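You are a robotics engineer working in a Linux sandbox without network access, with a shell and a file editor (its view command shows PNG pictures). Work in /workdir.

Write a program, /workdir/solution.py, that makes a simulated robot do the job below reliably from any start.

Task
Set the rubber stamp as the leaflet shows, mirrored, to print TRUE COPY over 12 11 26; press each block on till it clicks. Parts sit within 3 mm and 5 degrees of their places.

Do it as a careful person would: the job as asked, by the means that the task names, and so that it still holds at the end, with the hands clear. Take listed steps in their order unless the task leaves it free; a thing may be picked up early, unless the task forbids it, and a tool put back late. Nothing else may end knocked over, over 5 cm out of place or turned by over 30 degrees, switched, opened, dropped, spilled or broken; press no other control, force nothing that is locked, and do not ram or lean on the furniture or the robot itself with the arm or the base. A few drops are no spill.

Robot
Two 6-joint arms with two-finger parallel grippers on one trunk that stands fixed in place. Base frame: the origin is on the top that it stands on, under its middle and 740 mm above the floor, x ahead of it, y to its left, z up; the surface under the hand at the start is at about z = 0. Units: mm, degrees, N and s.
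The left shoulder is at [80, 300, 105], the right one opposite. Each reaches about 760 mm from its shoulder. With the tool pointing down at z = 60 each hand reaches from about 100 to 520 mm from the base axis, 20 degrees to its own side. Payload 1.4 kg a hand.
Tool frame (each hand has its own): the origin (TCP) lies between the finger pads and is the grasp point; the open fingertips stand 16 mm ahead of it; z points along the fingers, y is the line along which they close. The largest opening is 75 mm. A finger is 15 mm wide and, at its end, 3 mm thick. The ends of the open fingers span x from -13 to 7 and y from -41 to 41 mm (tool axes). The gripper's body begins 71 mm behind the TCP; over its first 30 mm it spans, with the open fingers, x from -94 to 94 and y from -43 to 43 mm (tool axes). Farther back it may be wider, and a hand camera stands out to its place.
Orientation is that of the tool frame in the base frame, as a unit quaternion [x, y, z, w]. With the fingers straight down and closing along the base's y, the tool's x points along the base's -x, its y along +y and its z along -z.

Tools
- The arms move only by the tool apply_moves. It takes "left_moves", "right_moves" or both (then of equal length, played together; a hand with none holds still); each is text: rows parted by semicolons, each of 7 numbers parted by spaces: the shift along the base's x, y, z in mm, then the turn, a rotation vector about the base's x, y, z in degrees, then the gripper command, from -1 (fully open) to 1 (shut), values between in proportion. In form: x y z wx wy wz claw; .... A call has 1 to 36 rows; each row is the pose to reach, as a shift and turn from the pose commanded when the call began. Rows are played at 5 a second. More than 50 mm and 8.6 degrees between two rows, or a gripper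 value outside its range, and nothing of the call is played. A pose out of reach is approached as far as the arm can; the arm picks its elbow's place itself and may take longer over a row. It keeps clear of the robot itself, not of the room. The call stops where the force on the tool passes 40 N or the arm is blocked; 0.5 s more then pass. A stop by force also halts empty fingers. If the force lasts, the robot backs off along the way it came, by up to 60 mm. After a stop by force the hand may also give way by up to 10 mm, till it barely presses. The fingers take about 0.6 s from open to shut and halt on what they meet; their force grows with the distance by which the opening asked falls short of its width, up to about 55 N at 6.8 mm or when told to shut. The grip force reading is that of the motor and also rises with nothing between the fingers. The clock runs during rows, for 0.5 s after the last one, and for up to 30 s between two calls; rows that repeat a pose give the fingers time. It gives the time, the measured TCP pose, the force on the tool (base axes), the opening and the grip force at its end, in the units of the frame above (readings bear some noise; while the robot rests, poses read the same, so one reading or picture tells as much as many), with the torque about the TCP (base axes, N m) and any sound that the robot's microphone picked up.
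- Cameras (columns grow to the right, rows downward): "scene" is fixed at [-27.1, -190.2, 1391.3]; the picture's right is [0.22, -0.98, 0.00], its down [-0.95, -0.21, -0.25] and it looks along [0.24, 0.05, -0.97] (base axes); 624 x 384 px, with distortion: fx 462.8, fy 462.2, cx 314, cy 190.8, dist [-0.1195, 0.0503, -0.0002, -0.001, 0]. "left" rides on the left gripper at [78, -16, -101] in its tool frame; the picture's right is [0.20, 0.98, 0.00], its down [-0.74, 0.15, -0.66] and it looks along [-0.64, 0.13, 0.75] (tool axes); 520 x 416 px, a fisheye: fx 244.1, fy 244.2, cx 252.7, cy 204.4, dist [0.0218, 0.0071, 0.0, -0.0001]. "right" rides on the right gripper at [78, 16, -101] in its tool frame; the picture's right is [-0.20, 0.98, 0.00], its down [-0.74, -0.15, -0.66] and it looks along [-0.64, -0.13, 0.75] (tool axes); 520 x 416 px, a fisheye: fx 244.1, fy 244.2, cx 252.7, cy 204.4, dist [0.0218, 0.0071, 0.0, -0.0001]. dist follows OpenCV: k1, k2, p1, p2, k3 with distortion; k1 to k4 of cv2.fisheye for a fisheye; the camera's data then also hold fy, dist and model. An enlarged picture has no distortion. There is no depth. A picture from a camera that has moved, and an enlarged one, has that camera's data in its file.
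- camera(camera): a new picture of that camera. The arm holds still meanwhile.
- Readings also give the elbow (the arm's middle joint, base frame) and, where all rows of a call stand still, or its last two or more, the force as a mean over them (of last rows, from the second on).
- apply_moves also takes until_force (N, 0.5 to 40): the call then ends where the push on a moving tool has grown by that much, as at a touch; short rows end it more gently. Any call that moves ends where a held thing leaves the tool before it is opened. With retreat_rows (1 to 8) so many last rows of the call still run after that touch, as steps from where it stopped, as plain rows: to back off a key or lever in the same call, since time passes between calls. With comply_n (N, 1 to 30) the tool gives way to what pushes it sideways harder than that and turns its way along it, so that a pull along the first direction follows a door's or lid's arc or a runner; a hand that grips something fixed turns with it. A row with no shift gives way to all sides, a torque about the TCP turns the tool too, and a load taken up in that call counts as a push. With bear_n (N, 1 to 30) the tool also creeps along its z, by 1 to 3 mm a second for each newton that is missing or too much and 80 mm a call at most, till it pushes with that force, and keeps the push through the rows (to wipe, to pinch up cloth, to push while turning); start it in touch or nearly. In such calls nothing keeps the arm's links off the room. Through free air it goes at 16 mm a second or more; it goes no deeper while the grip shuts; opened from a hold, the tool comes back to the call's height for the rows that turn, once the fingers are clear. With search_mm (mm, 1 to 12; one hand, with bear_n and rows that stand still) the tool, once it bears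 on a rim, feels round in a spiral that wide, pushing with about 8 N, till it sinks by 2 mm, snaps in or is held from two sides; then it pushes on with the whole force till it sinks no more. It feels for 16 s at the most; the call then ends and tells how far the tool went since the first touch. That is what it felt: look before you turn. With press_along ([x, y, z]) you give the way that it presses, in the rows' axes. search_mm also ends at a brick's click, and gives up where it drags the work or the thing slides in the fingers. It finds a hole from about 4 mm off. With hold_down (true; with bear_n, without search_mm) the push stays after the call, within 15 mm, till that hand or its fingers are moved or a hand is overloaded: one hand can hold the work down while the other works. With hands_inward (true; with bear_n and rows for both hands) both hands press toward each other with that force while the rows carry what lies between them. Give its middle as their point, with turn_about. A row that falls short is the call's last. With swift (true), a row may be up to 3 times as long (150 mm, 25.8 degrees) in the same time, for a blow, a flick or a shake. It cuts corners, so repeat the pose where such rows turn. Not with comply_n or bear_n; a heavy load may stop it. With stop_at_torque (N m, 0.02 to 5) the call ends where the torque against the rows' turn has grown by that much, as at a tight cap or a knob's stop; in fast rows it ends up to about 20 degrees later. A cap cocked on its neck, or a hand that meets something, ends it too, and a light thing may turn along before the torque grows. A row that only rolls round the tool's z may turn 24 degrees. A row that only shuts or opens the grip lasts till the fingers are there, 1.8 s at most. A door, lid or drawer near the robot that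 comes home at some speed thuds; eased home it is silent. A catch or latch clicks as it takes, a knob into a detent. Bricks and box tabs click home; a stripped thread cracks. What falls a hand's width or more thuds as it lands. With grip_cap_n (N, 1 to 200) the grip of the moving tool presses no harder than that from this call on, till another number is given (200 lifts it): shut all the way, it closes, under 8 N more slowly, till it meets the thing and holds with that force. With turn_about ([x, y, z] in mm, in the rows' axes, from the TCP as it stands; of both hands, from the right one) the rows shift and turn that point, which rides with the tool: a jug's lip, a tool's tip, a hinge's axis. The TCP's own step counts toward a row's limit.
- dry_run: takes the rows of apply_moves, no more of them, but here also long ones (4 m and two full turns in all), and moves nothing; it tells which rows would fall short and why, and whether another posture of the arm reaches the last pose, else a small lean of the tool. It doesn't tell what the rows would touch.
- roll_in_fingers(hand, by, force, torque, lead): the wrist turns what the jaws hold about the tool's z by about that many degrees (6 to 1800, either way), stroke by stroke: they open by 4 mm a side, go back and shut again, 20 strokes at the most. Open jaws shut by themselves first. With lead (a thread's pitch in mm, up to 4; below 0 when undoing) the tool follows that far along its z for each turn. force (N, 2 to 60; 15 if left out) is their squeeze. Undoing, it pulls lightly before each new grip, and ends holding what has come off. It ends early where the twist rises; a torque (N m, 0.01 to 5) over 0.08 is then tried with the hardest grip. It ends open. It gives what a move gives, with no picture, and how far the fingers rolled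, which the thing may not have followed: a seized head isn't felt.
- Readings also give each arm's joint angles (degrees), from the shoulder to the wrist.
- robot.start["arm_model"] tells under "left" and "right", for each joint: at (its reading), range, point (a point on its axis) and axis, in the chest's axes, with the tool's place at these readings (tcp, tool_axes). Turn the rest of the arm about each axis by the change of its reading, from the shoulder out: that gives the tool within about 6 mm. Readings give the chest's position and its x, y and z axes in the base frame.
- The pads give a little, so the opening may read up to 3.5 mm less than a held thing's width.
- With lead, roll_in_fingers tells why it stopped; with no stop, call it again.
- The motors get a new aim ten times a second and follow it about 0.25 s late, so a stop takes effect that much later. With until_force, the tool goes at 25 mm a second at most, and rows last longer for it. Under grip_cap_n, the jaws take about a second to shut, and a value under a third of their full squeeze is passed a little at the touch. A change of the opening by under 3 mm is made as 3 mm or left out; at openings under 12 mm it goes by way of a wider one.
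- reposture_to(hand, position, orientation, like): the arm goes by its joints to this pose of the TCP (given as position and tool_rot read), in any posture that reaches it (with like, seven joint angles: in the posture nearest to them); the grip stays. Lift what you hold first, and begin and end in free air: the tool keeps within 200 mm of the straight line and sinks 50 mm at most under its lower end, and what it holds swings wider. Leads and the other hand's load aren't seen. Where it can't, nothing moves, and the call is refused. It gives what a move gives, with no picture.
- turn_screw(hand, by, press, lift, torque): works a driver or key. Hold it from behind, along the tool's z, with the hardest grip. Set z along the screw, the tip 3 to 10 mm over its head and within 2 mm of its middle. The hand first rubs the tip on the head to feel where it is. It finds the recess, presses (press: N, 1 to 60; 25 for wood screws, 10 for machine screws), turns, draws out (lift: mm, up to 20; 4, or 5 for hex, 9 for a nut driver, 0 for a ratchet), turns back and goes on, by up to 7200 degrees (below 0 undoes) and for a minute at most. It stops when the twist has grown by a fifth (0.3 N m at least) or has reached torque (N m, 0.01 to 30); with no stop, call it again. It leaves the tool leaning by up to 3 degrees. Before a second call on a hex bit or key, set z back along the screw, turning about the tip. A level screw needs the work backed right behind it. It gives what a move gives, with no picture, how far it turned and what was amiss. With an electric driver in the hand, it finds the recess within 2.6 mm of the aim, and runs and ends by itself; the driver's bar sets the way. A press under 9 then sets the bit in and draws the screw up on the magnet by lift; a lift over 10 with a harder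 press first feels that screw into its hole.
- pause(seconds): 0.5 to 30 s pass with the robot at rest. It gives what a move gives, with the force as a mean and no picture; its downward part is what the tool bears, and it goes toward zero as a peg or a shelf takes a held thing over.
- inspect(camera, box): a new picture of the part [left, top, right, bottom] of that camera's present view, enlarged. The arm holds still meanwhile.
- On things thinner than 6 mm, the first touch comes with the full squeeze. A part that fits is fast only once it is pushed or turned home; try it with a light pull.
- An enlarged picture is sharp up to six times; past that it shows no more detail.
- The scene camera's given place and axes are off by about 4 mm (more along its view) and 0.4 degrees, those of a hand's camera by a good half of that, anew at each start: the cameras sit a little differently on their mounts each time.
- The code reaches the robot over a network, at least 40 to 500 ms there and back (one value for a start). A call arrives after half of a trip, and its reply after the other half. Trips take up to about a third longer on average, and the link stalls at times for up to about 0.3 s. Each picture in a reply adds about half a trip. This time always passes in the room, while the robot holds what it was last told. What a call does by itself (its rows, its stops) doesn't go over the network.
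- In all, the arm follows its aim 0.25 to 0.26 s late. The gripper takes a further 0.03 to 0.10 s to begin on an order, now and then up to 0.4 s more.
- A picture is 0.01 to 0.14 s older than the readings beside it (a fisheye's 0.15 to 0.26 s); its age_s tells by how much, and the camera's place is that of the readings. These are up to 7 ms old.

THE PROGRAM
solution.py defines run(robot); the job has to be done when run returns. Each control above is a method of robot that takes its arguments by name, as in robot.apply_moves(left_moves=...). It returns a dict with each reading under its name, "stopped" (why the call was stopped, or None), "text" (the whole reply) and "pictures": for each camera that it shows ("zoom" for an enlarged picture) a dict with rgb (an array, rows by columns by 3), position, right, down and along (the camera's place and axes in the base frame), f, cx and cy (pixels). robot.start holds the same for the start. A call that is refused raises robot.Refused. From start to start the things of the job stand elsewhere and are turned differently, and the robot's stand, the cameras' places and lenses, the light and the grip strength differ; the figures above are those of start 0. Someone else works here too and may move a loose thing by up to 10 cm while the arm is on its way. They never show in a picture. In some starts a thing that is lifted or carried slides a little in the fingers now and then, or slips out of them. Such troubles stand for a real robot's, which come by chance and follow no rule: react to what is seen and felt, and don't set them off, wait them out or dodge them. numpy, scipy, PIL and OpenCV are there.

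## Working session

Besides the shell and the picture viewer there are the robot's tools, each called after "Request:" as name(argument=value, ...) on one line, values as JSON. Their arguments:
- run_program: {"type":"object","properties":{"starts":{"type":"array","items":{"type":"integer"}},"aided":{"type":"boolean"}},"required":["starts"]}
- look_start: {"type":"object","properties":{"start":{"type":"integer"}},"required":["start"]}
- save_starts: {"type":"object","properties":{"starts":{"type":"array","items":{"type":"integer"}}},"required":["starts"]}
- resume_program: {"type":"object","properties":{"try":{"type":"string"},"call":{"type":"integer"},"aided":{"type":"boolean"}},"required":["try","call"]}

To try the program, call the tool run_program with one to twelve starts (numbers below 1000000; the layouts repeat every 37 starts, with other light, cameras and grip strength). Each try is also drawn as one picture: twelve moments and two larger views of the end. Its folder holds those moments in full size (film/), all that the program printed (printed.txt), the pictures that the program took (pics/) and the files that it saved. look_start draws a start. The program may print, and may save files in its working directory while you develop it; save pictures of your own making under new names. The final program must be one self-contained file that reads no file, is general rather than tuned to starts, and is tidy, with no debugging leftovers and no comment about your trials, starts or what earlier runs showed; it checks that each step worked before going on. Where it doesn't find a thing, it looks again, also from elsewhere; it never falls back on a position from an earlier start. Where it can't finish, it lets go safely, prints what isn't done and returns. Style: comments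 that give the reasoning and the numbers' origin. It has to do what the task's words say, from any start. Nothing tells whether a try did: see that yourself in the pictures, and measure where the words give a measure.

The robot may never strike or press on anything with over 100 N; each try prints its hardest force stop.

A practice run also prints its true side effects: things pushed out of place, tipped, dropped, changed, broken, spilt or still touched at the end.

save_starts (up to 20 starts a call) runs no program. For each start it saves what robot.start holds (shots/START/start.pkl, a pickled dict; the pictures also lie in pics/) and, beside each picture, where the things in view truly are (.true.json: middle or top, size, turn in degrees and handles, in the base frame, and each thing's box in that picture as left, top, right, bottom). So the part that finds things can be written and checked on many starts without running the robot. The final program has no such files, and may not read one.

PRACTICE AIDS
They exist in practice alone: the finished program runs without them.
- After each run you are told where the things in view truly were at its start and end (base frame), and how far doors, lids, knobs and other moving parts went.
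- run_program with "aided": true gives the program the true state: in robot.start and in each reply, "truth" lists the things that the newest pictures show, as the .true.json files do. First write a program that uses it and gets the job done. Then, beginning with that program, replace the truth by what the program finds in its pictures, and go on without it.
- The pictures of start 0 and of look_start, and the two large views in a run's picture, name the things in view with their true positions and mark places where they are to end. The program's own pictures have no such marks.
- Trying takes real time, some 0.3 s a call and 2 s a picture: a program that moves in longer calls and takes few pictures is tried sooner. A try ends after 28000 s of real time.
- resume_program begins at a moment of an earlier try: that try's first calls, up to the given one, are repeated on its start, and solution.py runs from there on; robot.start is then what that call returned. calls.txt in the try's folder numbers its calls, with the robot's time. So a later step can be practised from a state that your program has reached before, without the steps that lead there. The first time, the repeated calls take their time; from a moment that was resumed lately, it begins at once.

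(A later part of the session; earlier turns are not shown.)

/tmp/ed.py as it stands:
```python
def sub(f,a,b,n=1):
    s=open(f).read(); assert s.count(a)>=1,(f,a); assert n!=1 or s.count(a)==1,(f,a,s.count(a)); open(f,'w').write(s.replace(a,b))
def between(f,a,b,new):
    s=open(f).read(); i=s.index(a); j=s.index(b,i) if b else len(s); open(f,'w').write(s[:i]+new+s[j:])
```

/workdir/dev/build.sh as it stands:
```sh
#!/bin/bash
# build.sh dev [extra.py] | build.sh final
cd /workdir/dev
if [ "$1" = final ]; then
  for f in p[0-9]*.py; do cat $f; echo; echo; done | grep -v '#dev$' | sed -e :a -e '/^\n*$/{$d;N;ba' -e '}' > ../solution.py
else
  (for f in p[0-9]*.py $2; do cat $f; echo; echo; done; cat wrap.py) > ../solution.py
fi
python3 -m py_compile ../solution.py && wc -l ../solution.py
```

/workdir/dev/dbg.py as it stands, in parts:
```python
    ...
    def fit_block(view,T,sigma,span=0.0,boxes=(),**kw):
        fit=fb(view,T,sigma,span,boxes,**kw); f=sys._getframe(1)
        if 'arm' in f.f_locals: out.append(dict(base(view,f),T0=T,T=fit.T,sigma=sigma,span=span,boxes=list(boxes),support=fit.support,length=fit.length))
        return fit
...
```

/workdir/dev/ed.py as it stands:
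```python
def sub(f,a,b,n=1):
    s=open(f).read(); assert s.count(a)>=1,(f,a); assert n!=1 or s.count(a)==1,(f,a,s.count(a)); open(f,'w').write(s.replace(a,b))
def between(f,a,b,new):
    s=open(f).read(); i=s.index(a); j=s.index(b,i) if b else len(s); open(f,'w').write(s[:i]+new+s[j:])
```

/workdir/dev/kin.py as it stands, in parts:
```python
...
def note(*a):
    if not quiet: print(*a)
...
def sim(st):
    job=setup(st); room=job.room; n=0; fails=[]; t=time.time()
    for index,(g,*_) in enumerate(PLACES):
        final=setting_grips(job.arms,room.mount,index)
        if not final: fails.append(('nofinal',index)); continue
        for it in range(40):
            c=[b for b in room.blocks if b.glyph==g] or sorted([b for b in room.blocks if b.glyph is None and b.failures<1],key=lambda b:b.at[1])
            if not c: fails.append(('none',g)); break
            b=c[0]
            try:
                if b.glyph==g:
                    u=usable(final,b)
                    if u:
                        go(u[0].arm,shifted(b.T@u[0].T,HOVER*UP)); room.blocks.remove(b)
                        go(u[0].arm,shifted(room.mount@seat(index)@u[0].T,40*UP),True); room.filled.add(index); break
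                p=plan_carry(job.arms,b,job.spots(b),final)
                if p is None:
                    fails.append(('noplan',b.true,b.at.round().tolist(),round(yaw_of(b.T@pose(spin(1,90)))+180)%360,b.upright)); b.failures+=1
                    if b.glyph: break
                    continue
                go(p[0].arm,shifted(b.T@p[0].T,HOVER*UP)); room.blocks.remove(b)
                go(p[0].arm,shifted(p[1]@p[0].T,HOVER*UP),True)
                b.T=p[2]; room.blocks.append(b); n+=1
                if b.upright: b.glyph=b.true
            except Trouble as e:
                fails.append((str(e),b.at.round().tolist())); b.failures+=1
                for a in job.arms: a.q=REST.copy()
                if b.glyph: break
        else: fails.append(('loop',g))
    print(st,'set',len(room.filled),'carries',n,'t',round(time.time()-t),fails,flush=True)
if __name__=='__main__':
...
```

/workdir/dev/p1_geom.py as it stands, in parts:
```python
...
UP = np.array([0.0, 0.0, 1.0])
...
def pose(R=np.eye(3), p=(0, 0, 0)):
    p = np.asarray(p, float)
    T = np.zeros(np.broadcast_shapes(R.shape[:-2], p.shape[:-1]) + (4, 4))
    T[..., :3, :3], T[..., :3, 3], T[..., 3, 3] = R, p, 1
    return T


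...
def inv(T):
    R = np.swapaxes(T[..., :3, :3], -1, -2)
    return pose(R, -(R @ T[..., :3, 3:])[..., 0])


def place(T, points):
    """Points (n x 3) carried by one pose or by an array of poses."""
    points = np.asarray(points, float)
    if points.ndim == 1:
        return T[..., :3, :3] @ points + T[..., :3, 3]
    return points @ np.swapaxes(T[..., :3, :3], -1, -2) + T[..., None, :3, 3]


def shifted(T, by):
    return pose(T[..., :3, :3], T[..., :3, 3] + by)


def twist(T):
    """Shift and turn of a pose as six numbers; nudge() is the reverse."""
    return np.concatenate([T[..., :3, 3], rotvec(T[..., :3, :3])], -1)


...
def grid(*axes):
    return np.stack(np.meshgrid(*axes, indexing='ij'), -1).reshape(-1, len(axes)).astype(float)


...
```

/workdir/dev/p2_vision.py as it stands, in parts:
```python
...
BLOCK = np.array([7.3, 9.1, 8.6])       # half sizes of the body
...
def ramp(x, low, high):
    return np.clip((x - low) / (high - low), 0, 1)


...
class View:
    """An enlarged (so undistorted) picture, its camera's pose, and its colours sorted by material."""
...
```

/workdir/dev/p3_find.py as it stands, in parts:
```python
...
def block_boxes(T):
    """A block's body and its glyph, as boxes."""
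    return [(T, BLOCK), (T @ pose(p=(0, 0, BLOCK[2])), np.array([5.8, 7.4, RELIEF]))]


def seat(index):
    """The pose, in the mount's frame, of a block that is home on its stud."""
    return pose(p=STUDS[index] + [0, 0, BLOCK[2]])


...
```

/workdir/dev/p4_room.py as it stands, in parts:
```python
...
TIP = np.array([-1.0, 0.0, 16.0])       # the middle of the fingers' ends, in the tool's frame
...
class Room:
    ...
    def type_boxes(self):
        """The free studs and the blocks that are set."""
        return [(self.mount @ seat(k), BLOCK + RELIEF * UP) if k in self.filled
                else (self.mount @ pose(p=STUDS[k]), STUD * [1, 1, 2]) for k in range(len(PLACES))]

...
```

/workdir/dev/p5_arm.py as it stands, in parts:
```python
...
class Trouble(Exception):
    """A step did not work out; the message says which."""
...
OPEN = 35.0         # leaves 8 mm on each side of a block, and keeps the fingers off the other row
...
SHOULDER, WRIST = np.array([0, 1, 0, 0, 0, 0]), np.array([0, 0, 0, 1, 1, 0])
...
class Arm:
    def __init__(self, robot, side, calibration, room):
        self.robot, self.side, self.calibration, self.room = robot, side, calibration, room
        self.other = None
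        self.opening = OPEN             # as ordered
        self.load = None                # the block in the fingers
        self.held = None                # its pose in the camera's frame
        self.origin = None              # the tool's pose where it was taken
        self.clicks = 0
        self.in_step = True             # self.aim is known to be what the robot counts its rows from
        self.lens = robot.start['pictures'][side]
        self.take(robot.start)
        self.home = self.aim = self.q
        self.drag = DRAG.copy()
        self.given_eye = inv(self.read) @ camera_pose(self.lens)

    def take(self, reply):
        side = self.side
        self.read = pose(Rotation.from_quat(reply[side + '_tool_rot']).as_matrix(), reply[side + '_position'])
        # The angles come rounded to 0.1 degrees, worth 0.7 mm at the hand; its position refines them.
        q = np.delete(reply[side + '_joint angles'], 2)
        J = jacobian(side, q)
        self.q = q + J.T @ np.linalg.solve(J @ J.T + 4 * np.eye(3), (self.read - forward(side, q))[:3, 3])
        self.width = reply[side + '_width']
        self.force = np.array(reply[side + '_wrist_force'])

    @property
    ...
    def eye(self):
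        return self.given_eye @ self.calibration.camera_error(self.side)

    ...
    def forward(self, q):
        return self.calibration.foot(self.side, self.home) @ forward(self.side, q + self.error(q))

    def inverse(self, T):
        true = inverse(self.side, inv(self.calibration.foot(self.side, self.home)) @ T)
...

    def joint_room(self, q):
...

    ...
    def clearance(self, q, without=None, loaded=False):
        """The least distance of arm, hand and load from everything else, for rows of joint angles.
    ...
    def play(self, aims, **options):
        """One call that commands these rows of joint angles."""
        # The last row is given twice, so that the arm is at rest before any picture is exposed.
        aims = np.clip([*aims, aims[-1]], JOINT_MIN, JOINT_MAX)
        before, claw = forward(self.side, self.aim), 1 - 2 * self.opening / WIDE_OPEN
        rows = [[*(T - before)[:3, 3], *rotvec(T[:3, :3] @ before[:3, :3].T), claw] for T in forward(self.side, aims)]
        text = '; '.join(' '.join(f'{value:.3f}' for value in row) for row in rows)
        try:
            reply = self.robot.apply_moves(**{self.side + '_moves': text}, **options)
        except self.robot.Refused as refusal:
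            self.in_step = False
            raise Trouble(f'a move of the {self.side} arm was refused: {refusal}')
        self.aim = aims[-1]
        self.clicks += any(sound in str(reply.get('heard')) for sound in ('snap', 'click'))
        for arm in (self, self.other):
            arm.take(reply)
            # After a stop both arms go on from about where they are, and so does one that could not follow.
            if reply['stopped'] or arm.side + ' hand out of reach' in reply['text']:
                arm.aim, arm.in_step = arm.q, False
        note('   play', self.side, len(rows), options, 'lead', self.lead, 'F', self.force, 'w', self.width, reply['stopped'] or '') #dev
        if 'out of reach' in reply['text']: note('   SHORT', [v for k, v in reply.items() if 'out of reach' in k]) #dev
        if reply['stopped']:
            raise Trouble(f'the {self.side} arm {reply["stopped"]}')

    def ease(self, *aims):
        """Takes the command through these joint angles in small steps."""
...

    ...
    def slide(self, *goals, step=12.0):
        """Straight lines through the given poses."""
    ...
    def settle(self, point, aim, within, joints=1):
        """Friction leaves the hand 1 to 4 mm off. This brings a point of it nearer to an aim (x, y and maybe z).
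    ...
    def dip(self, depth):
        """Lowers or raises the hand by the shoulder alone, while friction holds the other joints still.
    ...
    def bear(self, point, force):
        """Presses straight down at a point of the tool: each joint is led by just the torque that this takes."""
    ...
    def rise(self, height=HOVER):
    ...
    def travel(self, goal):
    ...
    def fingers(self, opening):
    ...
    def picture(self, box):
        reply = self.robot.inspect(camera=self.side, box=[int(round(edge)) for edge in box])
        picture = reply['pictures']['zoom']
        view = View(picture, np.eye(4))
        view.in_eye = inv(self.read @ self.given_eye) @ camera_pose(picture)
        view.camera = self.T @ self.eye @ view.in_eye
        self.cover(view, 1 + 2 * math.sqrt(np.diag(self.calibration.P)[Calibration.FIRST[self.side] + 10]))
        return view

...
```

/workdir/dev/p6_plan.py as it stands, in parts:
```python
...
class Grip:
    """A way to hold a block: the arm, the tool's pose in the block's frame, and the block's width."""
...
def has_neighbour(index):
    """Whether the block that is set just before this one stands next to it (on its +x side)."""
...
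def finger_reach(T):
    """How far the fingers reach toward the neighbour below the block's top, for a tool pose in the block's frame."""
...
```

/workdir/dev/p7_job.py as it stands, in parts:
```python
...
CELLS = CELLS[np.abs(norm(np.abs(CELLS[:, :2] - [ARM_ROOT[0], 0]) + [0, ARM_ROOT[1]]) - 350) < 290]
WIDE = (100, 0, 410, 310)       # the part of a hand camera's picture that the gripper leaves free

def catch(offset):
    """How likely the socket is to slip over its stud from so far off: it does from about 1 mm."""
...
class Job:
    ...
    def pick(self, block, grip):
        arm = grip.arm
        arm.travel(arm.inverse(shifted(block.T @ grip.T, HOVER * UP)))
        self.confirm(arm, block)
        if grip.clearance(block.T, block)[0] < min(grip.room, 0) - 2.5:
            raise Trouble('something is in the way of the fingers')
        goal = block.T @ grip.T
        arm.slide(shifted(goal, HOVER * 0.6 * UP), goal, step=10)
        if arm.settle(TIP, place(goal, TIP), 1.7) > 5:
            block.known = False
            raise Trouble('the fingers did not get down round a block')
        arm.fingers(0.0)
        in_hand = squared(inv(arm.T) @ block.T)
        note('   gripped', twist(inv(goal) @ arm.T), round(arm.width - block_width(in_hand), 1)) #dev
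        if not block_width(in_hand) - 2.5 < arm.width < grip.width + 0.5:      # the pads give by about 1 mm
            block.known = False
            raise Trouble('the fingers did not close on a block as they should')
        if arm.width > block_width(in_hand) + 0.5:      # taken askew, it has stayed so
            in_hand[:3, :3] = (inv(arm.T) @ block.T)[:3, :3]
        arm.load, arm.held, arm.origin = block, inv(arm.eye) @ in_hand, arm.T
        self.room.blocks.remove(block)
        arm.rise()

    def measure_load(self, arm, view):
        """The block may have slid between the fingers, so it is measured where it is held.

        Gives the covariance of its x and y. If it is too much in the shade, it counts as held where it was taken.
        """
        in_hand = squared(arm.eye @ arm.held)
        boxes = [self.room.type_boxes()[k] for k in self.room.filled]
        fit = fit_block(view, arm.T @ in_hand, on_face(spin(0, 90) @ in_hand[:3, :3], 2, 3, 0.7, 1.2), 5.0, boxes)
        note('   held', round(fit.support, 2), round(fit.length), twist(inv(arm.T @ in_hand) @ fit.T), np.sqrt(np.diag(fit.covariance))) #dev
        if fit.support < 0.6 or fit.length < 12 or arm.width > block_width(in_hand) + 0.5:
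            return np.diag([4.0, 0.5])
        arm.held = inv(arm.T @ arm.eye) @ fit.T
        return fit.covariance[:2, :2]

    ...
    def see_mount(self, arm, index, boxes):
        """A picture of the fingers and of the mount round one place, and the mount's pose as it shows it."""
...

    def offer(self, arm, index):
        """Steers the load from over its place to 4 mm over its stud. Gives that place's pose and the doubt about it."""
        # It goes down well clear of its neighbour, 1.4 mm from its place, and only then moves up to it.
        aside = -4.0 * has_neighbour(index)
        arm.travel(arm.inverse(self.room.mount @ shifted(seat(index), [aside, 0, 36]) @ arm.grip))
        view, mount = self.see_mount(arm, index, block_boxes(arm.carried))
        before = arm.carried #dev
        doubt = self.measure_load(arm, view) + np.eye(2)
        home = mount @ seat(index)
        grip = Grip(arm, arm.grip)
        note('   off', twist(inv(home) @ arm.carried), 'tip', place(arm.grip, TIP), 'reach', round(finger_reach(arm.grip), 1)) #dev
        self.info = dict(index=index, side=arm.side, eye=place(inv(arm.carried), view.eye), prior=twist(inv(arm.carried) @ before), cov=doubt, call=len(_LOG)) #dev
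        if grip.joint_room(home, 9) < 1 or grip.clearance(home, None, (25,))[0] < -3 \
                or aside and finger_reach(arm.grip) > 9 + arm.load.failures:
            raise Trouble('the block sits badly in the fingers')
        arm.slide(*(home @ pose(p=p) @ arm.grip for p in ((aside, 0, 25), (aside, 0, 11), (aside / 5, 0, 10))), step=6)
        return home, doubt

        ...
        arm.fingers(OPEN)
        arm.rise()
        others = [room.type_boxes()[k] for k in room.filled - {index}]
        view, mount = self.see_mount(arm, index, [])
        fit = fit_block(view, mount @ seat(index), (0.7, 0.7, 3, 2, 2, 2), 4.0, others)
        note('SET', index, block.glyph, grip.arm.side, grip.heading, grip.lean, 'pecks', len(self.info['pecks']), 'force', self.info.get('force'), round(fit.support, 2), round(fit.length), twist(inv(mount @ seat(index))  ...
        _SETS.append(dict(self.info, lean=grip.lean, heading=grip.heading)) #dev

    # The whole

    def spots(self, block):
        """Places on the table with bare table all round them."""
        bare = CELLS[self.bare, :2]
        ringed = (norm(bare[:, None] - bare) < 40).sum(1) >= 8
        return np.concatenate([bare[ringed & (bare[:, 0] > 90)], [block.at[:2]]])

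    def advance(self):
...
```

```bash
cd /workdir/dev; cat > /tmp/a.py <<'E'
exec(open('ed.py').read())
f='p5_arm.py'
sub(f,"        self.clicks = 0\n","        self.clicked = False            # it has clicked home\n")
sub(f,"        self.clicks += any(sound in str(reply.get('heard')) for sound in ('snap', 'click'))\n","")
sub(f,"""        self.force = np.array(reply[side + '_wrist_force'])
""","""        self.force = np.array(reply[side + '_wrist_force']) #dev
        self.listen(reply)

    def listen(self, reply):
        self.clicked |= self.load is not None and any(word in str(reply.get('heard')) for word in ('snap', 'click'))
""")
sub(f,"""        picture = reply['pictures']['zoom']
        view = View(picture, np.eye(4))""","""        self.listen(reply)
        picture = reply['pictures']['zoom']
        view = View(picture, np.eye(4))""")
f='p7_job.py'
sub(f,"fit.support < 0.6 or fit.length < 12 or arm.width","fit.support < 0.68 or fit.length < 18 or arm.width")
between(f,"    def offer(self","    # The whole",'''    def offer(self, arm, index, aside):
        """Steers the load from over its place to 4 mm over its stud. Gives that place's pose and the doubt about it.

        It goes down so many mm aside, clear of its neighbour, and only then moves up to it.
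        """
        arm.travel(arm.inverse(self.room.mount @ shifted(seat(index), [-aside, 0, 36]) @ arm.grip))
        view, mount = self.see_mount(arm, index, block_boxes(arm.carried))
        before = arm.carried #dev
        doubt = self.measure_load(arm, view) + np.eye(2)
        home = mount @ seat(index)
        grip = Grip(arm, arm.grip)
        note('   off', twist(inv(home) @ arm.carried), 'tip', place(arm.grip, TIP), 'reach', round(finger_reach(arm.grip), 1)) #dev
        self.info = dict(index=index, side=arm.side, eye=place(inv(arm.carried), view.eye), prior=twist(inv(arm.carried) @ before), cov=doubt, call=len(_LOG), pecks=[]) #dev
        if grip.joint_room(home, 9) < 1 or grip.clearance(home, None, (25,))[0] < -3 \\
                or aside and finger_reach(arm.grip) > 9 + arm.load.failures:
            raise Trouble('the block sits badly in the fingers')
        arm.slide(*(home @ pose(p=(-x, 0, z)) @ arm.grip for x, z in ((aside, 25), (aside, 11), (aside / 7, 10))), step=6)
        return home, doubt

    def peck(self, arm, home, aim):
        """Sets the load down lightly at an aim in its place's frame. Gives from where, and at what height it rests."""
        foot = place(inv(arm.grip), -BLOCK[2] * UP)
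        arm.settle(foot, place(home, [*aim, -BLOCK[2]])[:2], 0.4, WRIST)
        above = place(inv(home) @ arm.T, foot) + BLOCK[2] * UP
        arm.dip(above[2] + 1)
        note('   peck', aim, above, place(inv(home) @ arm.T, foot) + BLOCK[2] * UP, arm.force) #dev
        self.info['pecks'].append((aim, above, place(inv(home) @ arm.T, foot) + BLOCK[2] * UP, twist(inv(home) @ arm.carried))) #dev
        return above[:2], place(inv(home) @ arm.T, foot)[2] + BLOCK[2]

    def press(self, arm):
        """Presses harder and harder till there is a click, and eases off again."""
        touching, middle = arm.q, inv(arm.grip)[:3, 3]
        for force in PRESS_FORCES:
            if not arm.clicked:
                arm.bear(middle, force)
                note('   bear', force, arm.force, place(arm.T, middle) - place(arm.forward(touching), middle)) #dev
                self.info['force'] = force #dev
        arm.ease(touching)

    def fit_on(self, arm, index, aside):
        """Feels for the stud, at the likeliest spots first, and presses the load on it."""
        home, doubt = self.offer(arm, index, aside)
        spots = grid(np.arange(-7, 7.1, 0.5), np.arange(-4, 4.1, 0.5))
        chance = (1 + (spots @ np.linalg.inv(doubt) * spots).sum(1) / 6) ** -4
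        heights, level = [], 4.2
        for _ in range(12):
            aim = spots[np.argmax(catch(spots[:, None] - spots) @ chance)]
            at, height = self.peck(arm, home, aim)
            # On the stud's top a block is 6 mm above its place; with its socket over the stud, about 2.
            heights.append(height)
            if not arm.clicked and height < max(level, np.median(heights) - 2.5):
                self.press(arm)
                level = min(level, height - 2.5 * (len(heights) > 3))
            if arm.clicked:
                return
            if height > 14:
                break           # it has come down on its neighbour
            chance *= (1 - catch(spots - at)) * (1 - 0.3 * catch(spots - aim))
            if aside:
                # The block cannot have been inside its neighbour; if it fell short, it may well have met it.
                overlap = at[0] - spots[:, 0] - GAP
                chance *= 1 - 0.9 * ramp(overlap, 0.5, 1.5)
                if aim[0] - at[0] > 0.8:
                    chance *= 0.15 + np.exp(-(overlap / 0.8) ** 2)
            arm.dip(height - 12)
        arm.rise()

    def leave_set(self, arm):
        """Lets go of a block that has clicked, before any other move: the mount would come up with it."""
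        arm.load, arm.clicked = None, False
        self.room.filled.add(len(self.room.filled))
        arm.fingers(OPEN)

    def set_block(self, block, grip, index):
        arm, room = grip.arm, self.room
        self.pick(block, grip)
        for aside in (6, 9):
            if not arm.clicked:
                self.fit_on(arm, index, aside * has_neighbour(index))
        if not arm.clicked:
            raise Trouble('a block did not go on its stud')
        self.info['seated'] = twist(inv(room.mount @ seat(index)) @ arm.carried) #dev
        self.leave_set(arm)
        arm.rise()
        note('SET', index, block.glyph, grip.arm.side, grip.heading, grip.lean, 'pecks', len(self.info['pecks']), 'force', self.info.get('force', 0)) #dev
        _SETS.append(dict(self.info, lean=grip.lean, heading=grip.heading)) #dev
        others = [room.type_boxes()[k] for k in room.filled - {index}] #dev
        view, mount = self.see_mount(arm, index, []) #dev
        fit = fit_block(view, mount @ seat(index), (0.7, 0.7, 3, 2, 2, 2), 4.0, others) #dev
        note('   after', round(fit.support, 2), round(fit.length), twist(inv(mount @ seat(index)) @ fit.T)) #dev

''')
sub(f,"""                arm.fingers(0.0)
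                if arm.width < 10:      # it has slipped out""","""                arm.fingers(0.0)
                if arm.clicked:
                    self.leave_set(arm)
                elif arm.width < 10:    # it has slipped out""")
sub(f,"""WIDE = (100""","""GAP = 16 - 2 * BLOCK[0]         # between neighbours in a word
# A push fit takes up to 25 N, and friction keeps back 3 to 5. More than is needed could unseat the mount.
PRESS_FORCES = (14, 19, 23, 26, 29, 31)
WIDE = (100""")
sub(f,"np.diag([4.0, 0.5])","np.diag([5.0, 0.5])")
E
python3 - < /tmp/a.py; ./build.sh dev; (sed -i 's/        if not final: fails/        leans.append(final[0].lean if final else None)\n        if not final: fails/; s/n=0; fails=\[\]/n=0; leans=[]; fails=[]/; s/,fails,flush/,max(leans,key=lambda l:99 if l is None else abs(l)),fails,flush/' kin.py; bash kall.sh | cut -c1-200)
```

```text
2043 ../solution.py
0 set 14 carries 20 t 23 10 []
1 set 14 carries 19 t 21 10 []
2 set 14 carries 15 t 17 10 []
3 set 14 carries 20 t 27 10 []
4 set 14 carries 18 t 20 10 []
5 set 14 carries 20 t 20 45 []
6 set 14 carries 22 t 25 10 []
7 set 14 carries 20 t 24 10 []
8 set 14 carries 19 t 22 10 []
9 set 14 carries 21 t 26 0 []
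10 set 14 carries 16 t 21 10 []
11 set 14 carries 15 t 17 10 []
12 set 12 carries 20 t 24 10 [('none', 'R')]
13 set 14 carries 17 t 18 10 []
14 set 13 carries 19 t 23 10 [('none', '6')]
15 set 14 carries 19 t 23 10 []
16 set 14 carries 20 t 24 10 []
17 set 14 carries 18 t 22 10 []
18 set 14 carries 21 t 26 20 []
19 set 14 carries 18 t 23 10 []
20 set 14 carries 20 t 22 10 []
21 set 13 carries 19 t 22 10 [('none', 'U')]
22 set 14 carries 16 t 19 10 []
23 set 14 carries 22 t 28 10 []
```

Request:
run_program(starts=[0,2,4,5,6,7,8,10,12,14,18,21])

```text
start 0: the program ran to its end; ended at 1288 s after 738 calls; force stops 0; side effects: none; picture: runs/021_start0/film.png
truly, at the start (base frame, mm): letter t block middle [208.0, -40.0, 7.0], turned 112.0 degrees; letter r block middle [172.0, -115.0, 7.0], turned 178.0 degrees; letter u block middle [95.0, 25.0, 7.0], turned -85.0 degrees; letter e block middle [322.0, -429.0, 7.0], turned -53.0 degrees; letter c block middle [452.0, 74.0, 7.0], turned 176.0 degrees; letter o block middle [400.0, 30.0, 7.0], turned -119.0 degrees; letter p block middle [420.0, -42.0, 7.0], turned -179.0 degrees; letter y block middle [351.0, -199.0, 7.0], turned -111.0 degrees; figure one block middle [215.0, -364.0, 7.0], turned 7.0 degrees; figure two block middle [278.0, 139.0, 7.0], turned -166.0 degrees; figure one block middle [154.0, -238.0, 7.0], turned 32.0 degrees; figure one block middle [496.0, -113.0, 7.0], turned 75.0 degrees; figure two block middle [325.0, 125.0, 7.0], turned -55.0 degrees; figure six block middle [297.0, 207.0, 7.0], turned -173.0 degrees; stamp mount middle [314.0, -49.0, 51.0], turned -81.0 degrees; leaflet middle [640.0, -40.0, 133.0], turned -87.0 degrees
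truly, at the end (base frame, mm): letter t block middle [343.0, -106.0, 91.0], turned -80.0 degrees; letter r block middle [341.0, -90.0, 91.0], turned -81.0 degrees; letter u block middle [338.0, -74.0, 91.0], turned -80.0 degrees; letter e block middle [336.0, -58.0, 91.0], turned -80.0 degrees; letter c block middle [331.0, -33.0, 91.0], turned -80.0 degrees; letter o block middle [329.0, -17.0, 91.0], turned 99.0 degrees; letter p block middle [326.0, -2.0, 91.0], turned -80.0 degrees; letter y block middle [324.0, 14.0, 91.0], turned -80.0 degrees; figure one block middle [302.0, -101.0, 91.0], turned -80.0 degrees; figure two block middle [289.0, -19.0, 91.0], turned -81.0 degrees; figure one block middle [293.0, -44.0, 91.0], turned -80.0 degrees; figure one block middle [295.0, -60.0, 91.0], turned -81.0 degrees; figure two block middle [299.0, -85.0, 91.0], turned -81.0 degrees; figure six block middle [286.0, -3.0, 91.0], turned -81.0 degrees; stamp mount middle [314.0, -49.0, 51.0], turned -81.0 degrees
calls 738 real s 1935 cpu 57

start 2: the program ran to its end; ended at 1213 s after 702 calls; force stops 0; side effects: none; picture: runs/021_start2/film.png
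truly, at the start (base frame, mm): letter t block middle [182.0, -84.0, 7.0], turned 123.0 degrees; letter r block middle [375.0, 62.0, 7.0], turned 147.0 degrees; letter u block middle [248.0, 266.0, 7.0], turned -135.0 degrees; letter e block middle [424.0, 32.0, 7.0], turned -179.0 degrees; letter c block middle [461.0, -198.0, 7.0], turned 177.0 degrees; letter o block middle [268.0, 102.0, 7.0], turned 164.0 degrees; letter p block middle [368.0, -158.0, 7.0], turned -47.0 degrees; letter y block middle [384.0, -34.0, 7.0], turned -50.0 degrees; figure one block middle [391.0, -230.0, 7.0], turned 127.0 degrees; figure two block middle [282.0, -244.0, 7.0], turned 45.0 degrees; figure one block middle [134.0, -44.0, 7.0], turned -135.0 degrees; figure one block middle [184.0, -255.0, 7.0], turned -14.0 degrees; figure two block middle [179.0, -167.0, 7.0], turned -68.0 degrees; figure six block middle [302.0, 230.0, 7.0], turned -45.0 degrees; stamp mount middle [272.0, -40.0, 51.0], turned -82.0 degrees; leaflet middle [579.0, 35.0, 133.0], turned -75.0 degrees
truly, at the end (base frame, mm): letter t block middle [301.0, -98.0, 91.0], turned -81.0 degrees; letter r block middle [298.0, -82.0, 91.0], turned -82.0 degrees; letter u block middle [296.0, -66.0, 91.0], turned -82.0 degrees; letter e block middle [294.0, -50.0, 91.0], turned -82.0 degrees; letter c block middle [290.0, -25.0, 91.0], turned -82.0 degrees; letter o block middle [288.0, -9.0, 91.0], turned 98.0 degrees; letter p block middle [285.0, 7.0, 91.0], turned -81.0 degrees; letter y block middle [283.0, 23.0, 91.0], turned -81.0 degrees; figure one block middle [259.0, -92.0, 91.0], turned -81.0 degrees; figure two block middle [257.0, -77.0, 91.0], turned -81.0 degrees; figure one block middle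 [251.0, -36.0, 91.0], turned -82.0 degrees; figure one block middle [253.0, -51.0, 91.0], turned -81.0 degrees; figure two block middle [247.0, -10.0, 91.0], turned -82.0 degrees; figure six block middle [245.0, 6.0, 91.0], turned -82.0 degrees; stamp mount middle [272.0, -41.0, 51.0], turned -82.0 degrees
calls 702 real s 1821 cpu 46

start 4: the program ran to its end; ended at 1130 s after 540 calls; force stops 0; side effects: none; picture: runs/021_start4/film.png
truly, at the start (base frame, mm): letter t block middle [362.0, -242.0, 7.0], turned 63.0 degrees; letter r block middle [392.0, 159.0, 7.0], turned 139.0 degrees; letter u block middle [320.0, -198.0, 7.0], turned -8.0 degrees; letter e block middle [382.0, 81.0, 7.0], turned -100.0 degrees; letter c block middle [250.0, -125.0, 7.0], turned 159.0 degrees; letter o block middle [76.0, 109.0, 7.0], turned 19.0 degrees; letter p block middle [118.0, -176.0, 7.0], turned 127.0 degrees; letter y block middle [300.0, -124.0, 7.0], turned 148.0 degrees; figure one block middle [177.0, -54.0, 7.0], turned 179.0 degrees; figure two block middle [76.0, -54.0, 7.0], turned 99.0 degrees; figure one block middle [256.0, -204.0, 7.0], turned -118.0 degrees; figure one block middle [374.0, -38.0, 7.0], turned -148.0 degrees; figure two block middle [128.0, 107.0, 7.0], turned 43.0 degrees; figure six block middle [238.0, 204.0, 7.0], turned 66.0 degrees; stamp mount middle [247.0, 24.0, 51.0], turned -89.0 degrees; leaflet middle [554.0, 17.0, 133.0], turned -99.0 degrees
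truly, at the end (base frame, mm): letter t block middle [268.0, -37.0, 91.0], turned -88.0 degrees; letter r block middle [268.0, -21.0, 91.0], turned -90.0 degrees; letter u block middle [268.0, -5.0, 91.0], turned -88.0 degrees; letter e block middle [267.0, 11.0, 91.0], turned -90.0 degrees; letter c block middle [406.0, -117.0, 9.0], turned 137.0 degrees; letter o block middle [275.0, 254.0, 9.0], turned 79.0 degrees; letter y block middle [304.0, -129.0, 9.0], turned -64.0 degrees; figure one block middle [217.0, -139.0, 9.0], turned 134.0 degrees; figure one block middle [256.0, -206.0, 9.0], turned -58.0 degrees; figure one block middle [348.0, -50.0, 9.0], turned -86.0 degrees; figure two block middle [327.0, 183.0, 9.0], turned 71.0 degrees; figure six block middle [240.0, 210.0, 9.0], turned 51.0 degrees; stamp mount middle [247.0, 24.0, 51.0], turned -89.0 degrees
Not done: a block is not plain to see 4
calls 540 real s 1527 cpu 63

start 5: the program ran to its end; ended at 1413 s after 776 calls; force stops 1, the hardest at 40 N; side effects: none; picture: runs/021_start5/film.png
truly, at the start (base frame, mm): letter t block middle [378.0, -201.0, 7.0], turned -124.0 degrees; letter r block middle [433.0, 35.0, 7.0], turned 170.0 degrees; letter u block middle [242.0, 91.0, 7.0], turned -96.0 degrees; letter e block middle [555.0, 27.0, 7.0], turned -44.0 degrees; letter c block middle [410.0, -136.0, 7.0], turned 86.0 degrees; letter o block middle [557.0, -217.0, 7.0], turned -112.0 degrees; letter p block middle [450.0, 98.0, 7.0], turned 133.0 degrees; letter y block middle [373.0, 61.0, 7.0], turned 172.0 degrees; figure one block middle [628.0, -218.0, 7.0], turned 18.0 degrees; figure two block middle [284.0, -42.0, 7.0], turned 87.0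 degrees; figure one block middle [571.0, 82.0, 7.0], turned -179.0 degrees; figure one block middle [497.0, 62.0, 7.0], turned 120.0 degrees; figure two block middle [311.0, -159.0, 7.0], turned -74.0 degrees; figure six block middle [369.0, -86.0, 7.0], turned -55.0 degrees; stamp mount middle [515.0, -71.0, 51.0], turned -10.0 degrees; leaflet middle [643.0, 223.0, 133.0], turned -3.0 degrees
truly, at the end (base frame, mm): letter t block middle [578.0, -62.0, 91.0], turned -10.0 degrees; letter r block middle [563.0, -59.0, 91.0], turned -10.0 degrees; letter u block middle [547.0, -56.0, 91.0], turned -10.0 degrees; letter e block middle [531.0, -54.0, 91.0], turned -10.0 degrees; letter c block middle [506.0, -50.0, 91.0], turned -9.0 degrees; letter o block middle [490.0, -47.0, 91.0], turned -10.0 degrees; letter p block middle [474.0, -44.0, 91.0], turned -9.0 degrees; letter y block middle [458.0, -42.0, 91.0], turned -9.0 degrees; figure one block middle [561.0, -99.0, 91.0], turned -9.0 degrees; figure two block middle [479.0, -86.0, 91.0], turned -10.0 degrees; figure one block middle [504.0, -90.0, 91.0], turned -9.0 degrees; figure one block middle [520.0, -92.0, 91.0], turned -10.0 degrees; figure two block middle [545.0, -97.0, 91.0], turned -9.0 degrees; figure six block middle [463.0, -83.0, 91.0], turned -9.0 degrees; stamp mount middle [515.0, -71.0, 51.0], turned -10.0 degrees; leaflet middle [643.0, 223.0, 133.0], turned -3.0 degrees
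calls 776 real s 2136 cpu 52

start 6: the program ran to its end; ended at 1553 s after 793 calls; force stops 0; side effects: none; picture: runs/021_start6/film.png
truly, at the start (base frame, mm): letter t block middle [22.0, -166.0, 7.0], turned -90.0 degrees; letter r block middle [151.0, -116.0, 7.0], turned 51.0 degrees; letter u block middle [400.0, 77.0, 7.0], turned -13.0 degrees; letter e block middle [337.0, -100.0, 7.0], turned -90.0 degrees; letter c block middle [181.0, -230.0, 7.0], turned -111.0 degrees; letter o block middle [389.0, -3.0, 7.0], turned -79.0 degrees; letter p block middle [127.0, 60.0, 7.0], turned -105.0 degrees; letter y block middle [286.0, 232.0, 7.0], turned 47.0 degrees; figure one block middle [256.0, -353.0, 7.0], turned -38.0 degrees; figure two block middle [147.0, 178.0, 7.0], turned -88.0 degrees; figure one block middle [385.0, -178.0, 7.0], turned 6.0 degrees; figure one block middle [415.0, -259.0, 7.0], turned -131.0 degrees; figure two block middle [384.0, 128.0, 7.0], turned -152.0 degrees; figure six block middle [221.0, 237.0, 7.0], turned -175.0 degrees; leaflet middle [589.0, -168.0, 133.0], turned -98.0 degrees; stamp mount middle [285.0, -29.0, 51.0], turned -99.0 degrees
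truly, at the end (base frame, mm): letter t block middle [296.0, -92.0, 91.0], turned -98.0 degrees; letter r block middle [298.0, -76.0, 91.0], turned -98.0 degrees; letter u block middle [301.0, -61.0, 91.0], turned -98.0 degrees; letter e block middle [303.0, -45.0, 91.0], turned -98.0 degrees; letter c block middle [307.0, -19.0, 91.0], turned -98.0 degrees; letter o block middle [309.0, -4.0, 91.0], turned 82.0 degrees; letter p block middle [311.0, 12.0, 91.0], turned -97.0 degrees; letter y block middle [314.0, 28.0, 91.0], turned -99.0 degrees; figure one block middle [258.0, -75.0, 91.0], turned -98.0 degrees; figure two block middle [261.0, -60.0, 91.0], turned -99.0 degrees; figure one block middle [264.0, -34.0, 91.0], turned -98.0 degrees; figure one block middle [267.0, -18.0, 91.0], turned -98.0 degrees; figure two block middle [270.0, 7.0, 91.0], turned -99.0 degrees; figure six block middle [273.0, 23.0, 91.0], turned -99.0 degrees; stamp mount middle [285.0, -29.0, 51.0], turned -98.0 degrees; leaflet middle [589.0, -168.0, 133.0], turned -98.0 degrees
calls 793 real s 2264 cpu 67

start 7: the program ran to its end; ended at 1020 s after 549 calls; force stops 0; side effects: none; picture: runs/021_start7/film.png
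truly, at the start (base frame, mm): letter t block middle [225.0, -347.0, 7.0], turned 26.0 degrees; letter r block middle [438.0, 87.0, 7.0], turned -31.0 degrees; letter u block middle [373.0, 99.0, 7.0], turned 123.0 degrees; letter e block middle [459.0, -17.0, 7.0], turned 169.0 degrees; letter c block middle [473.0, -132.0, 7.0], turned -40.0 degrees; letter o block middle [449.0, 263.0, 7.0], turned 115.0 degrees; letter p block middle [249.0, -109.0, 7.0], turned 58.0 degrees; letter y block middle [206.0, 187.0, 7.0], turned 106.0 degrees; figure one block middle [204.0, -166.0, 7.0], turned -24.0 degrees; figure two block middle [282.0, 194.0, 7.0], turned -18.0 degrees; figure one block middle [310.0, -202.0, 7.0], turned -121.0 degrees; figure one block middle [216.0, -405.0, 7.0], turned -141.0 degrees; figure two block middle [377.0, 56.0, 7.0], turned 64.0 degrees; figure six block middle [416.0, 21.0, 7.0], turned -25.0 degrees; stamp mount middle [293.0, -11.0, 51.0], turned -78.0 degrees; leaflet middle [599.0, 30.0, 133.0], turned -82.0 degrees
truly, at the end (base frame, mm): letter t block middle [325.0, -66.0, 91.0], turned -77.0 degrees; letter r block middle [322.0, -51.0, 91.0], turned -78.0 degrees; letter u block middle [318.0, -35.0, 91.0], turned -78.0 degrees; letter e block middle [315.0, -19.0, 91.0], turned -78.0 degrees; letter c block middle [310.0, 6.0, 91.0], turned -77.0 degrees; letter o block middle [306.0, 21.0, 91.0], turned -78.0 degrees; letter p block middle [249.0, -109.0, 7.0], turned 58.0 degrees; letter y block middle [221.0, 173.0, 9.0], turned -118.0 degrees; figure one block middle [196.0, -150.0, 9.0], turned 156.0 degrees; figure two block middle [301.0, 184.0, 9.0], turned 71.0 degrees; figure one block middle [322.0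, -223.0, 9.0], turned -64.0 degrees; figure one block middle [225.0, -427.0, 9.0], turned -111.0 degrees; figure two block middle [374.0, 228.0, 9.0], turned 77.0 degrees; figure six block middle [196.0, 123.0, 9.0], turned -146.0 degrees; stamp mount middle [293.0, -11.0, 51.0], turned -78.0 degrees
Not done: a block is not plain to see 6
calls 549 real s 1482 cpu 50

start 8: the program ran to its end; ended at 904 s after 547 calls; force stops 0; side effects: none; picture: runs/021_start8/film.png
truly, at the start (base frame, mm): letter t block middle [204.0, -34.0, 7.0], turned -158.0 degrees; letter r block middle [178.0, 200.0, 7.0], turned 77.0 degrees; letter u block middle [364.0, 306.0, 7.0], turned 51.0 degrees; letter e block middle [178.0, -215.0, 7.0], turned 177.0 degrees; letter c block middle [455.0, 49.0, 7.0], turned -115.0 degrees; letter o block middle [140.0, 122.0, 7.0], turned -158.0 degrees; letter p block middle [396.0, 45.0, 7.0], turned 78.0 degrees; letter y block middle [412.0, 286.0, 7.0], turned 87.0 degrees; figure one block middle [217.0, 6.0, 7.0], turned -57.0 degrees; figure two block middle [490.0, 207.0, 7.0], turned -179.0 degrees; figure one block middle [365.0, -84.0, 7.0], turned -7.0 degrees; figure one block middle [491.0, -193.0, 7.0], turned 5.0 degrees; figure two block middle [350.0, 428.0, 7.0], turned 58.0 degrees; figure six block middle [445.0, 350.0, 7.0], turned 150.0 degrees; stamp mount middle [323.0, 92.0, 51.0], turned -97.0 degrees; leaflet middle [632.0, 45.0, 133.0], turned -103.0 degrees
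truly, at the end (base frame, mm): letter t block middle [335.0, 29.0, 91.0], turned -98.0 degrees; letter r block middle [337.0, 45.0, 91.0], turned -97.0 degrees; letter u block middle [339.0, 60.0, 91.0], turned -97.0 degrees; letter e block middle [178.0, -215.0, 7.0], turned 177.0 degrees; letter c block middle [426.0, 94.0, 9.0], turned -70.0 degrees; letter o block middle [170.0, 124.0, 9.0], turned -173.0 degrees; letter p block middle [396.0, 45.0, 7.0], turned 78.0 degrees; letter y block middle [424.0, 284.0, 9.0], turned 87.0 degrees; figure one block middle [199.0, -29.0, 9.0], turned -58.0 degrees; figure two block middle [448.0, 221.0, 9.0], turned -103.0 degrees; figure one block middle [361.0, -87.0, 9.0], turned -82.0 degrees; figure one block middle [471.0, -204.0, 9.0], turned -102.0 degrees; figure two block middle [345.0, 427.0, 9.0], turned 118.0 degrees; figure six block middle [424.0, 375.0, 9.0], turned 105.0 degrees; stamp mount middle [323.0, 92.0, 51.0], turned -97.0 degrees
Not done: the right arm fell short of its aim 3
calls 547 real s 1329 cpu 63

start 10: the program ran to its end; ended at 1439 s after 765 calls; force stops 0; side effects: none; picture: runs/021_start10/film.png
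truly, at the start (base frame, mm): letter t block middle [373.0, -14.0, 7.0], turned -98.0 degrees; letter r block middle [217.0, -127.0, 7.0], turned -77.0 degrees; letter u block middle [211.0, 321.0, 7.0], turned -64.0 degrees; letter e block middle [147.0, -114.0, 7.0], turned 96.0 degrees; letter c block middle [150.0, 177.0, 7.0], turned 84.0 degrees; letter o block middle [479.0, 232.0, 7.0], turned 138.0 degrees; letter p block middle [123.0, 37.0, 7.0], turned -67.0 degrees; letter y block middle [321.0, 228.0, 7.0], turned 7.0 degrees; figure one block middle [-18.0, -231.0, 7.0], turned 63.0 degrees; figure two block middle [329.0, -59.0, 7.0], turned 85.0 degrees; figure one block middle [132.0, -158.0, 7.0], turned -11.0 degrees; figure one block middle [228.0, 189.0, 7.0], turned -98.0 degrees; figure two block middle [500.0, 165.0, 7.0], turned 125.0 degrees; figure six block middle [155.0, 79.0, 7.0], turned 108.0 degrees; leaflet middle [517.0, -114.0, 133.0], turned -110.0 degrees; stamp mount middle [247.0, 39.0, 51.0], turned -105.0 degrees
truly, at the end (base frame, mm): letter t block middle [251.0, -24.0, 91.0], turned -104.0 degrees; letter r block middle [255.0, -9.0, 91.0], turned -105.0 degrees; letter u block middle [259.0, 7.0, 91.0], turned -105.0 degrees; letter e block middle [263.0, 22.0, 91.0], turned -104.0 degrees; letter c block middle [269.0, 47.0, 91.0], turned -105.0 degrees; letter o block middle [274.0, 63.0, 91.0], turned -105.0 degrees; letter p block middle [278.0, 78.0, 91.0], turned -105.0 degrees; letter y block middle [282.0, 93.0, 91.0], turned -104.0 degrees; figure one block middle [-18.0, -231.0, 7.0], turned 63.0 degrees; figure two block middle [342.0, -75.0, 9.0], turned -156.0 degrees; figure one block middle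 [226.0, 37.0, 91.0], turned -104.0 degrees; figure one block middle [215.0, -3.0, 91.0], turned -105.0 degrees; figure two block middle [219.0, 12.0, 91.0], turned -105.0 degrees; figure six block middle [155.0, 79.0, 7.0], turned 108.0 degrees; stamp mount middle [247.0, 40.0, 51.0], turned -105.0 degrees
Not done: the right arm fell short of its aim 11
Traceback (most recent call last):
  File "solution.py", line 2039, in run
    try: _run(Recorder(robot))
         ~~~~^^^^^^^^^^^^^^^^^
  File "solution.py", line 2007, in run
    arm.travel(REST)
    ~~~~~~~~~~^^^^^^
  File "solution.py", line 1220, in travel
    self.follow(*way)
    ~~~~~~~~~~~^^^^^^
  File "solution.py", line 1133, in follow
    self.go_through(part)
    ~~~~~~~~~~~~~~~^^^^^^
  File "solution.py", line 1118, in go_through
    raise Trouble(f'the {self.side} arm fell short of its aim')
<run_path>.Trouble: the right arm fell short of its aim

calls 702 real s 2157 cpu 101

start 12: the program ran to its end; ended at 1463 s after 947 calls; force stops 0; side effects: none; picture: runs/021_start12/film.png
truly, at the start (base frame, mm): letter t block middle [392.0, -135.0, 7.0], turned 89.0 degrees; letter u block middle [248.0, 143.0, 7.0], turned -113.0 degrees; letter e block middle [199.0, 21.0, 7.0], turned -150.0 degrees; letter c block middle [396.0, -493.0, 7.0], turned -103.0 degrees; letter o block middle [404.0, -49.0, 7.0], turned -110.0 degrees; letter p block middle [359.0, -309.0, 7.0], turned -28.0 degrees; letter y block middle [112.0, -31.0, 7.0], turned 176.0 degrees; figure two block middle [304.0, -271.0, 7.0], turned 131.0 degrees; figure one block middle [202.0, -210.0, 7.0], turned -111.0 degrees; figure one block middle [346.0, -262.0, 7.0], turned -13.0 degrees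; figure two block middle [116.0, -92.0, 7.0], turned 35.0 degrees; figure six block middle [272.0, 50.0, 7.0], turned -103.0 degrees; leaflet middle [588.0, -226.0, 133.0], turned -94.0 degrees; stamp mount middle [283.0, -129.0, 51.0], turned -92.0 degrees
truly, at the end (base frame, mm): letter t block middle [300.0, -190.0, 91.0], turned -92.0 degrees; letter r block middle [300.0, -174.0, 91.0], turned -92.0 degrees; letter u block middle [301.0, -158.0, 91.0], turned -92.0 degrees; letter e block middle [302.0, -142.0, 91.0], turned -92.0 degrees; letter c block middle [303.0, -116.0, 91.0], turned -92.0 degrees; letter o block middle [303.0, -100.0, 91.0], turned 88.0 degrees; letter p block middle [304.0, -84.0, 91.0], turned -92.0 degrees; letter y block middle [305.0, -68.0, 91.0], turned -92.0 degrees; figure one block middle [263.0, -119.0, 91.0], turned -92.0 degrees; figure two block middle [261.0, -161.0, 91.0], turned -92.0 degrees; figure one block middle [260.0, -177.0, 91.0], turned -92.0 degrees; figure one block middle [262.0, -135.0, 91.0], turned -92.0 degrees; figure two block middle [264.0, -94.0, 91.0], turned -93.0 degrees; figure six block middle [264.0, -78.0, 91.0], turned -92.0 degrees; stamp mount middle [282.0, -128.0, 51.0], turned -92.0 degrees; leaflet middle [588.0, -226.0, 133.0], turned -94.0 degrees
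calls 947 real s 2268 cpu 61

start 14: the program ran to its end; ended at 1535 s after 829 calls; force stops 0; side effects: none; picture: runs/021_start14/film.png
truly, at the start (base frame, mm): letter t block middle [340.0, 84.0, 7.0], turned 136.0 degrees; letter r block middle [216.0, 126.0, 7.0], turned -174.0 degrees; letter u block middle [82.0, 51.0, 7.0], turned -159.0 degrees; letter e block middle [249.0, -226.0, 7.0], turned 14.0 degrees; letter c block middle [192.0, -165.0, 7.0], turned 64.0 degrees; letter o block middle [106.0, -175.0, 7.0], turned 35.0 degrees; letter p block middle [139.0, -1.0, 7.0], turned -109.0 degrees; letter y block middle [328.0, -38.0, 7.0], turned -178.0 degrees; figure one block middle [58.0, -64.0, 7.0], turned 114.0 degrees; figure two block middle [332.0, 29.0, 7.0], turned -8.0 degrees; figure one block middle [80.0, -134.0, 7.0], turned 66.0 degrees; figure one block middle [233.0, -187.0, 7.0], turned -12.0 degrees; figure two block middle [250.0, 354.0, 7.0], turned 102.0 degrees; leaflet middle [527.0, -100.0, 133.0], turned -89.0 degrees; stamp mount middle [225.0, -21.0, 51.0], turned -93.0 degrees
truly, at the end (base frame, mm): letter t block middle [241.0, -83.0, 91.0], turned -93.0 degrees; letter r block middle [242.0, -67.0, 91.0], turned -93.0 degrees; letter u block middle [243.0, -51.0, 91.0], turned -92.0 degrees; letter e block middle [244.0, -35.0, 91.0], turned -93.0 degrees; letter c block middle [245.0, -9.0, 91.0], turned -93.0 degrees; letter o block middle [246.0, 7.0, 91.0], turned 88.0 degrees; letter p block middle [247.0, 23.0, 91.0], turned -92.0 degrees; letter y block middle [247.0, 39.0, 91.0], turned -93.0 degrees; figure one block middle [205.0, -12.0, 91.0], turned -93.0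 degrees; figure two block middle [203.0, -53.0, 91.0], turned -92.0 degrees; figure one block middle [202.0, -69.0, 91.0], turned -92.0 degrees; figure one block middle [204.0, -28.0, 91.0], turned -92.0 degrees; figure two block middle [206.0, 14.0, 91.0], turned -93.0 degrees; figure six block middle [207.0, 30.0, 91.0], turned -93.0 degrees; stamp mount middle [224.0, -21.0, 51.0], turned -93.0 degrees; leaflet middle [527.0, -100.0, 133.0], turned -89.0 degrees
calls 829 real s 2237 cpu 86

start 18: the program ran to its end; ended at 1010 s after 447 calls; force stops 1, the hardest at 50 N; side effects: none; picture: runs/021_start18/film.png
truly, at the start (base frame, mm): letter t block middle [225.0, 163.0, 7.0], turned -94.0 degrees; letter r block middle [541.0, 142.0, 7.0], turned -109.0 degrees; letter u block middle [644.0, 314.0, 7.0], turned -112.0 degrees; letter e block middle [345.0, 19.0, 7.0], turned -6.0 degrees; letter c block middle [105.0, 56.0, 7.0], turned -103.0 degrees; letter o block middle [313.0, 415.0, 7.0], turned 105.0 degrees; letter p block middle [492.0, 119.0, 7.0], turned -136.0 degrees; letter y block middle [574.0, 383.0, 7.0], turned -60.0 degrees; figure one block middle [127.0, 121.0, 7.0], turned 152.0 degrees; figure two block middle [571.0, 462.0, 7.0], turned 16.0 degrees; figure one block middle [434.0, 11.0, 7.0], turned 167.0 degrees; figure one block middle [247.0, -56.0, 7.0], turned -146.0 degrees; figure two block middle [326.0, 246.0, 7.0], turned -5.0 degrees; figure six block middle [455.0, 87.0, 7.0], turned 67.0 degrees; stamp mount middle [422.0, 184.0, 51.0], turned -144.0 degrees; leaflet middle [678.0, -11.0, 133.0], turned -140.0 degrees
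truly, at the end (base frame, mm): letter t block middle [384.0, 133.0, 91.0], turned -145.0 degrees; letter r block middle [397.0, 142.0, 91.0], turned -144.0 degrees; letter u block middle [644.0, 314.0, 7.0], turned -112.0 degrees; letter e block middle [321.0, 24.0, 9.0], turned -144.0 degrees; letter c block middle [179.0, 99.0, 9.0], turned -30.0 degrees; letter o block middle [307.0, 419.0, 9.0], turned 135.0 degrees; letter p block middle [492.0, 119.0, 7.0], turned -136.0 degrees; letter y block middle [448.0, 379.0, 9.0], turned 104.0 degrees; figure one block middle [221.0, 147.0, 9.0], turned -132.0 degrees; figure two block middle [571.0, 462.0, 7.0], turned 16.0 degrees; figure one block middle [418.0, 24.0, 9.0], turned -149.0 degrees; figure one block middle [253.0, -26.0, 9.0], turned -40.0 degrees; figure two block middle [323.0, 244.0, 9.0], turned -140.0 degrees; figure six block middle [296.0, 97.0, 9.0], turned -143.0 degrees; stamp mount middle [422.0, 184.0, 51.0], turned -144.0 degrees
Not done: a block cannot be looked at 2
Traceback (most recent call last):
  File "solution.py", line 2039, in run
    try: _run(Recorder(robot))
         ~~~~^^^^^^^^^^^^^^^^^
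  File "solution.py", line 2007, in run
    arm.travel(REST)
    ~~~~~~~~~~^^^^^^
  File "solution.py", line 1220, in travel
    self.follow(*way)
    ~~~~~~~~~~~^^^^^^
  File "solution.py", line 1133, in follow
    self.go_through(part)
    ~~~~~~~~~~~~~~~^^^^^^
  File "solution.py", line 1118, in go_through
    raise Trouble(f'the {self.side} arm fell short of its aim')
<run_path>.Trouble: the right arm fell short of its aim

calls 408 real s 1387 cpu 42

start 21: the program ran to its end; ended at 1191 s after 672 calls; force stops 0; side effects: none; picture: runs/021_start21/film.png
truly, at the start (base frame, mm): letter t block middle [187.0, -250.0, 7.0], turned -155.0 degrees; letter r block middle [287.0, 115.0, 7.0], turned -58.0 degrees; letter e block middle [300.0, -258.0, 7.0], turned 92.0 degrees; letter c block middle [475.0, -82.0, 7.0], turned 34.0 degrees; letter o block middle [176.0, 6.0, 7.0], turned -62.0 degrees; letter p block middle [194.0, -83.0, 7.0], turned 114.0 degrees; letter y block middle [403.0, 94.0, 7.0], turned 145.0 degrees; figure one block middle [418.0, -36.0, 7.0], turned 75.0 degrees; figure two block middle [170.0, 84.0, 7.0], turned -16.0 degrees; figure one block middle [408.0, -144.0, 7.0], turned 155.0 degrees; figure one block middle [100.0, 8.0, 7.0], turned -160.0 degrees; figure two block middle [530.0, 231.0, 7.0], turned -177.0 degrees; figure six block middle [458.0, 88.0, 7.0], turned -101.0 degrees; stamp mount middle [302.0, -23.0, 51.0], turned -101.0 degrees; leaflet middle [632.0, -102.0, 133.0], turned -100.0 degrees
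truly, at the end (base frame, mm): letter t block middle [309.0, -87.0, 91.0], turned -101.0 degrees; letter r block middle [312.0, -71.0, 91.0], turned -102.0 degrees; letter u block middle [315.0, -56.0, 91.0], turned -102.0 degrees; letter e block middle [318.0, -40.0, 91.0], turned -101.0 degrees; letter c block middle [323.0, -15.0, 91.0], turned -101.0 degrees; letter o block middle [327.0, 1.0, 91.0], turned 79.0 degrees; letter p block middle [330.0, 16.0, 91.0], turned -102.0 degrees; letter y block middle [333.0, 32.0, 91.0], turned -102.0 degrees; figure one block middle [280.0, -27.0, 91.0], turned -101.0 degrees; figure two block middle [275.0, -53.0, 91.0], turned -101.0 degrees; figure one block middle [272.0, -68.0, 91.0], turned -101.0 degrees; figure one block middle [283.0, -12.0, 91.0], turned -101.0 degrees; figure two block middle [288.0, 13.0, 91.0], turned -102.0 degrees; figure six block middle [291.0, 29.0, 91.0], turned -102.0 degrees; stamp mount middle [301.0, -24.0, 51.0], turned -101.0 degrees
calls 672 real s 1779 cpu 51
```

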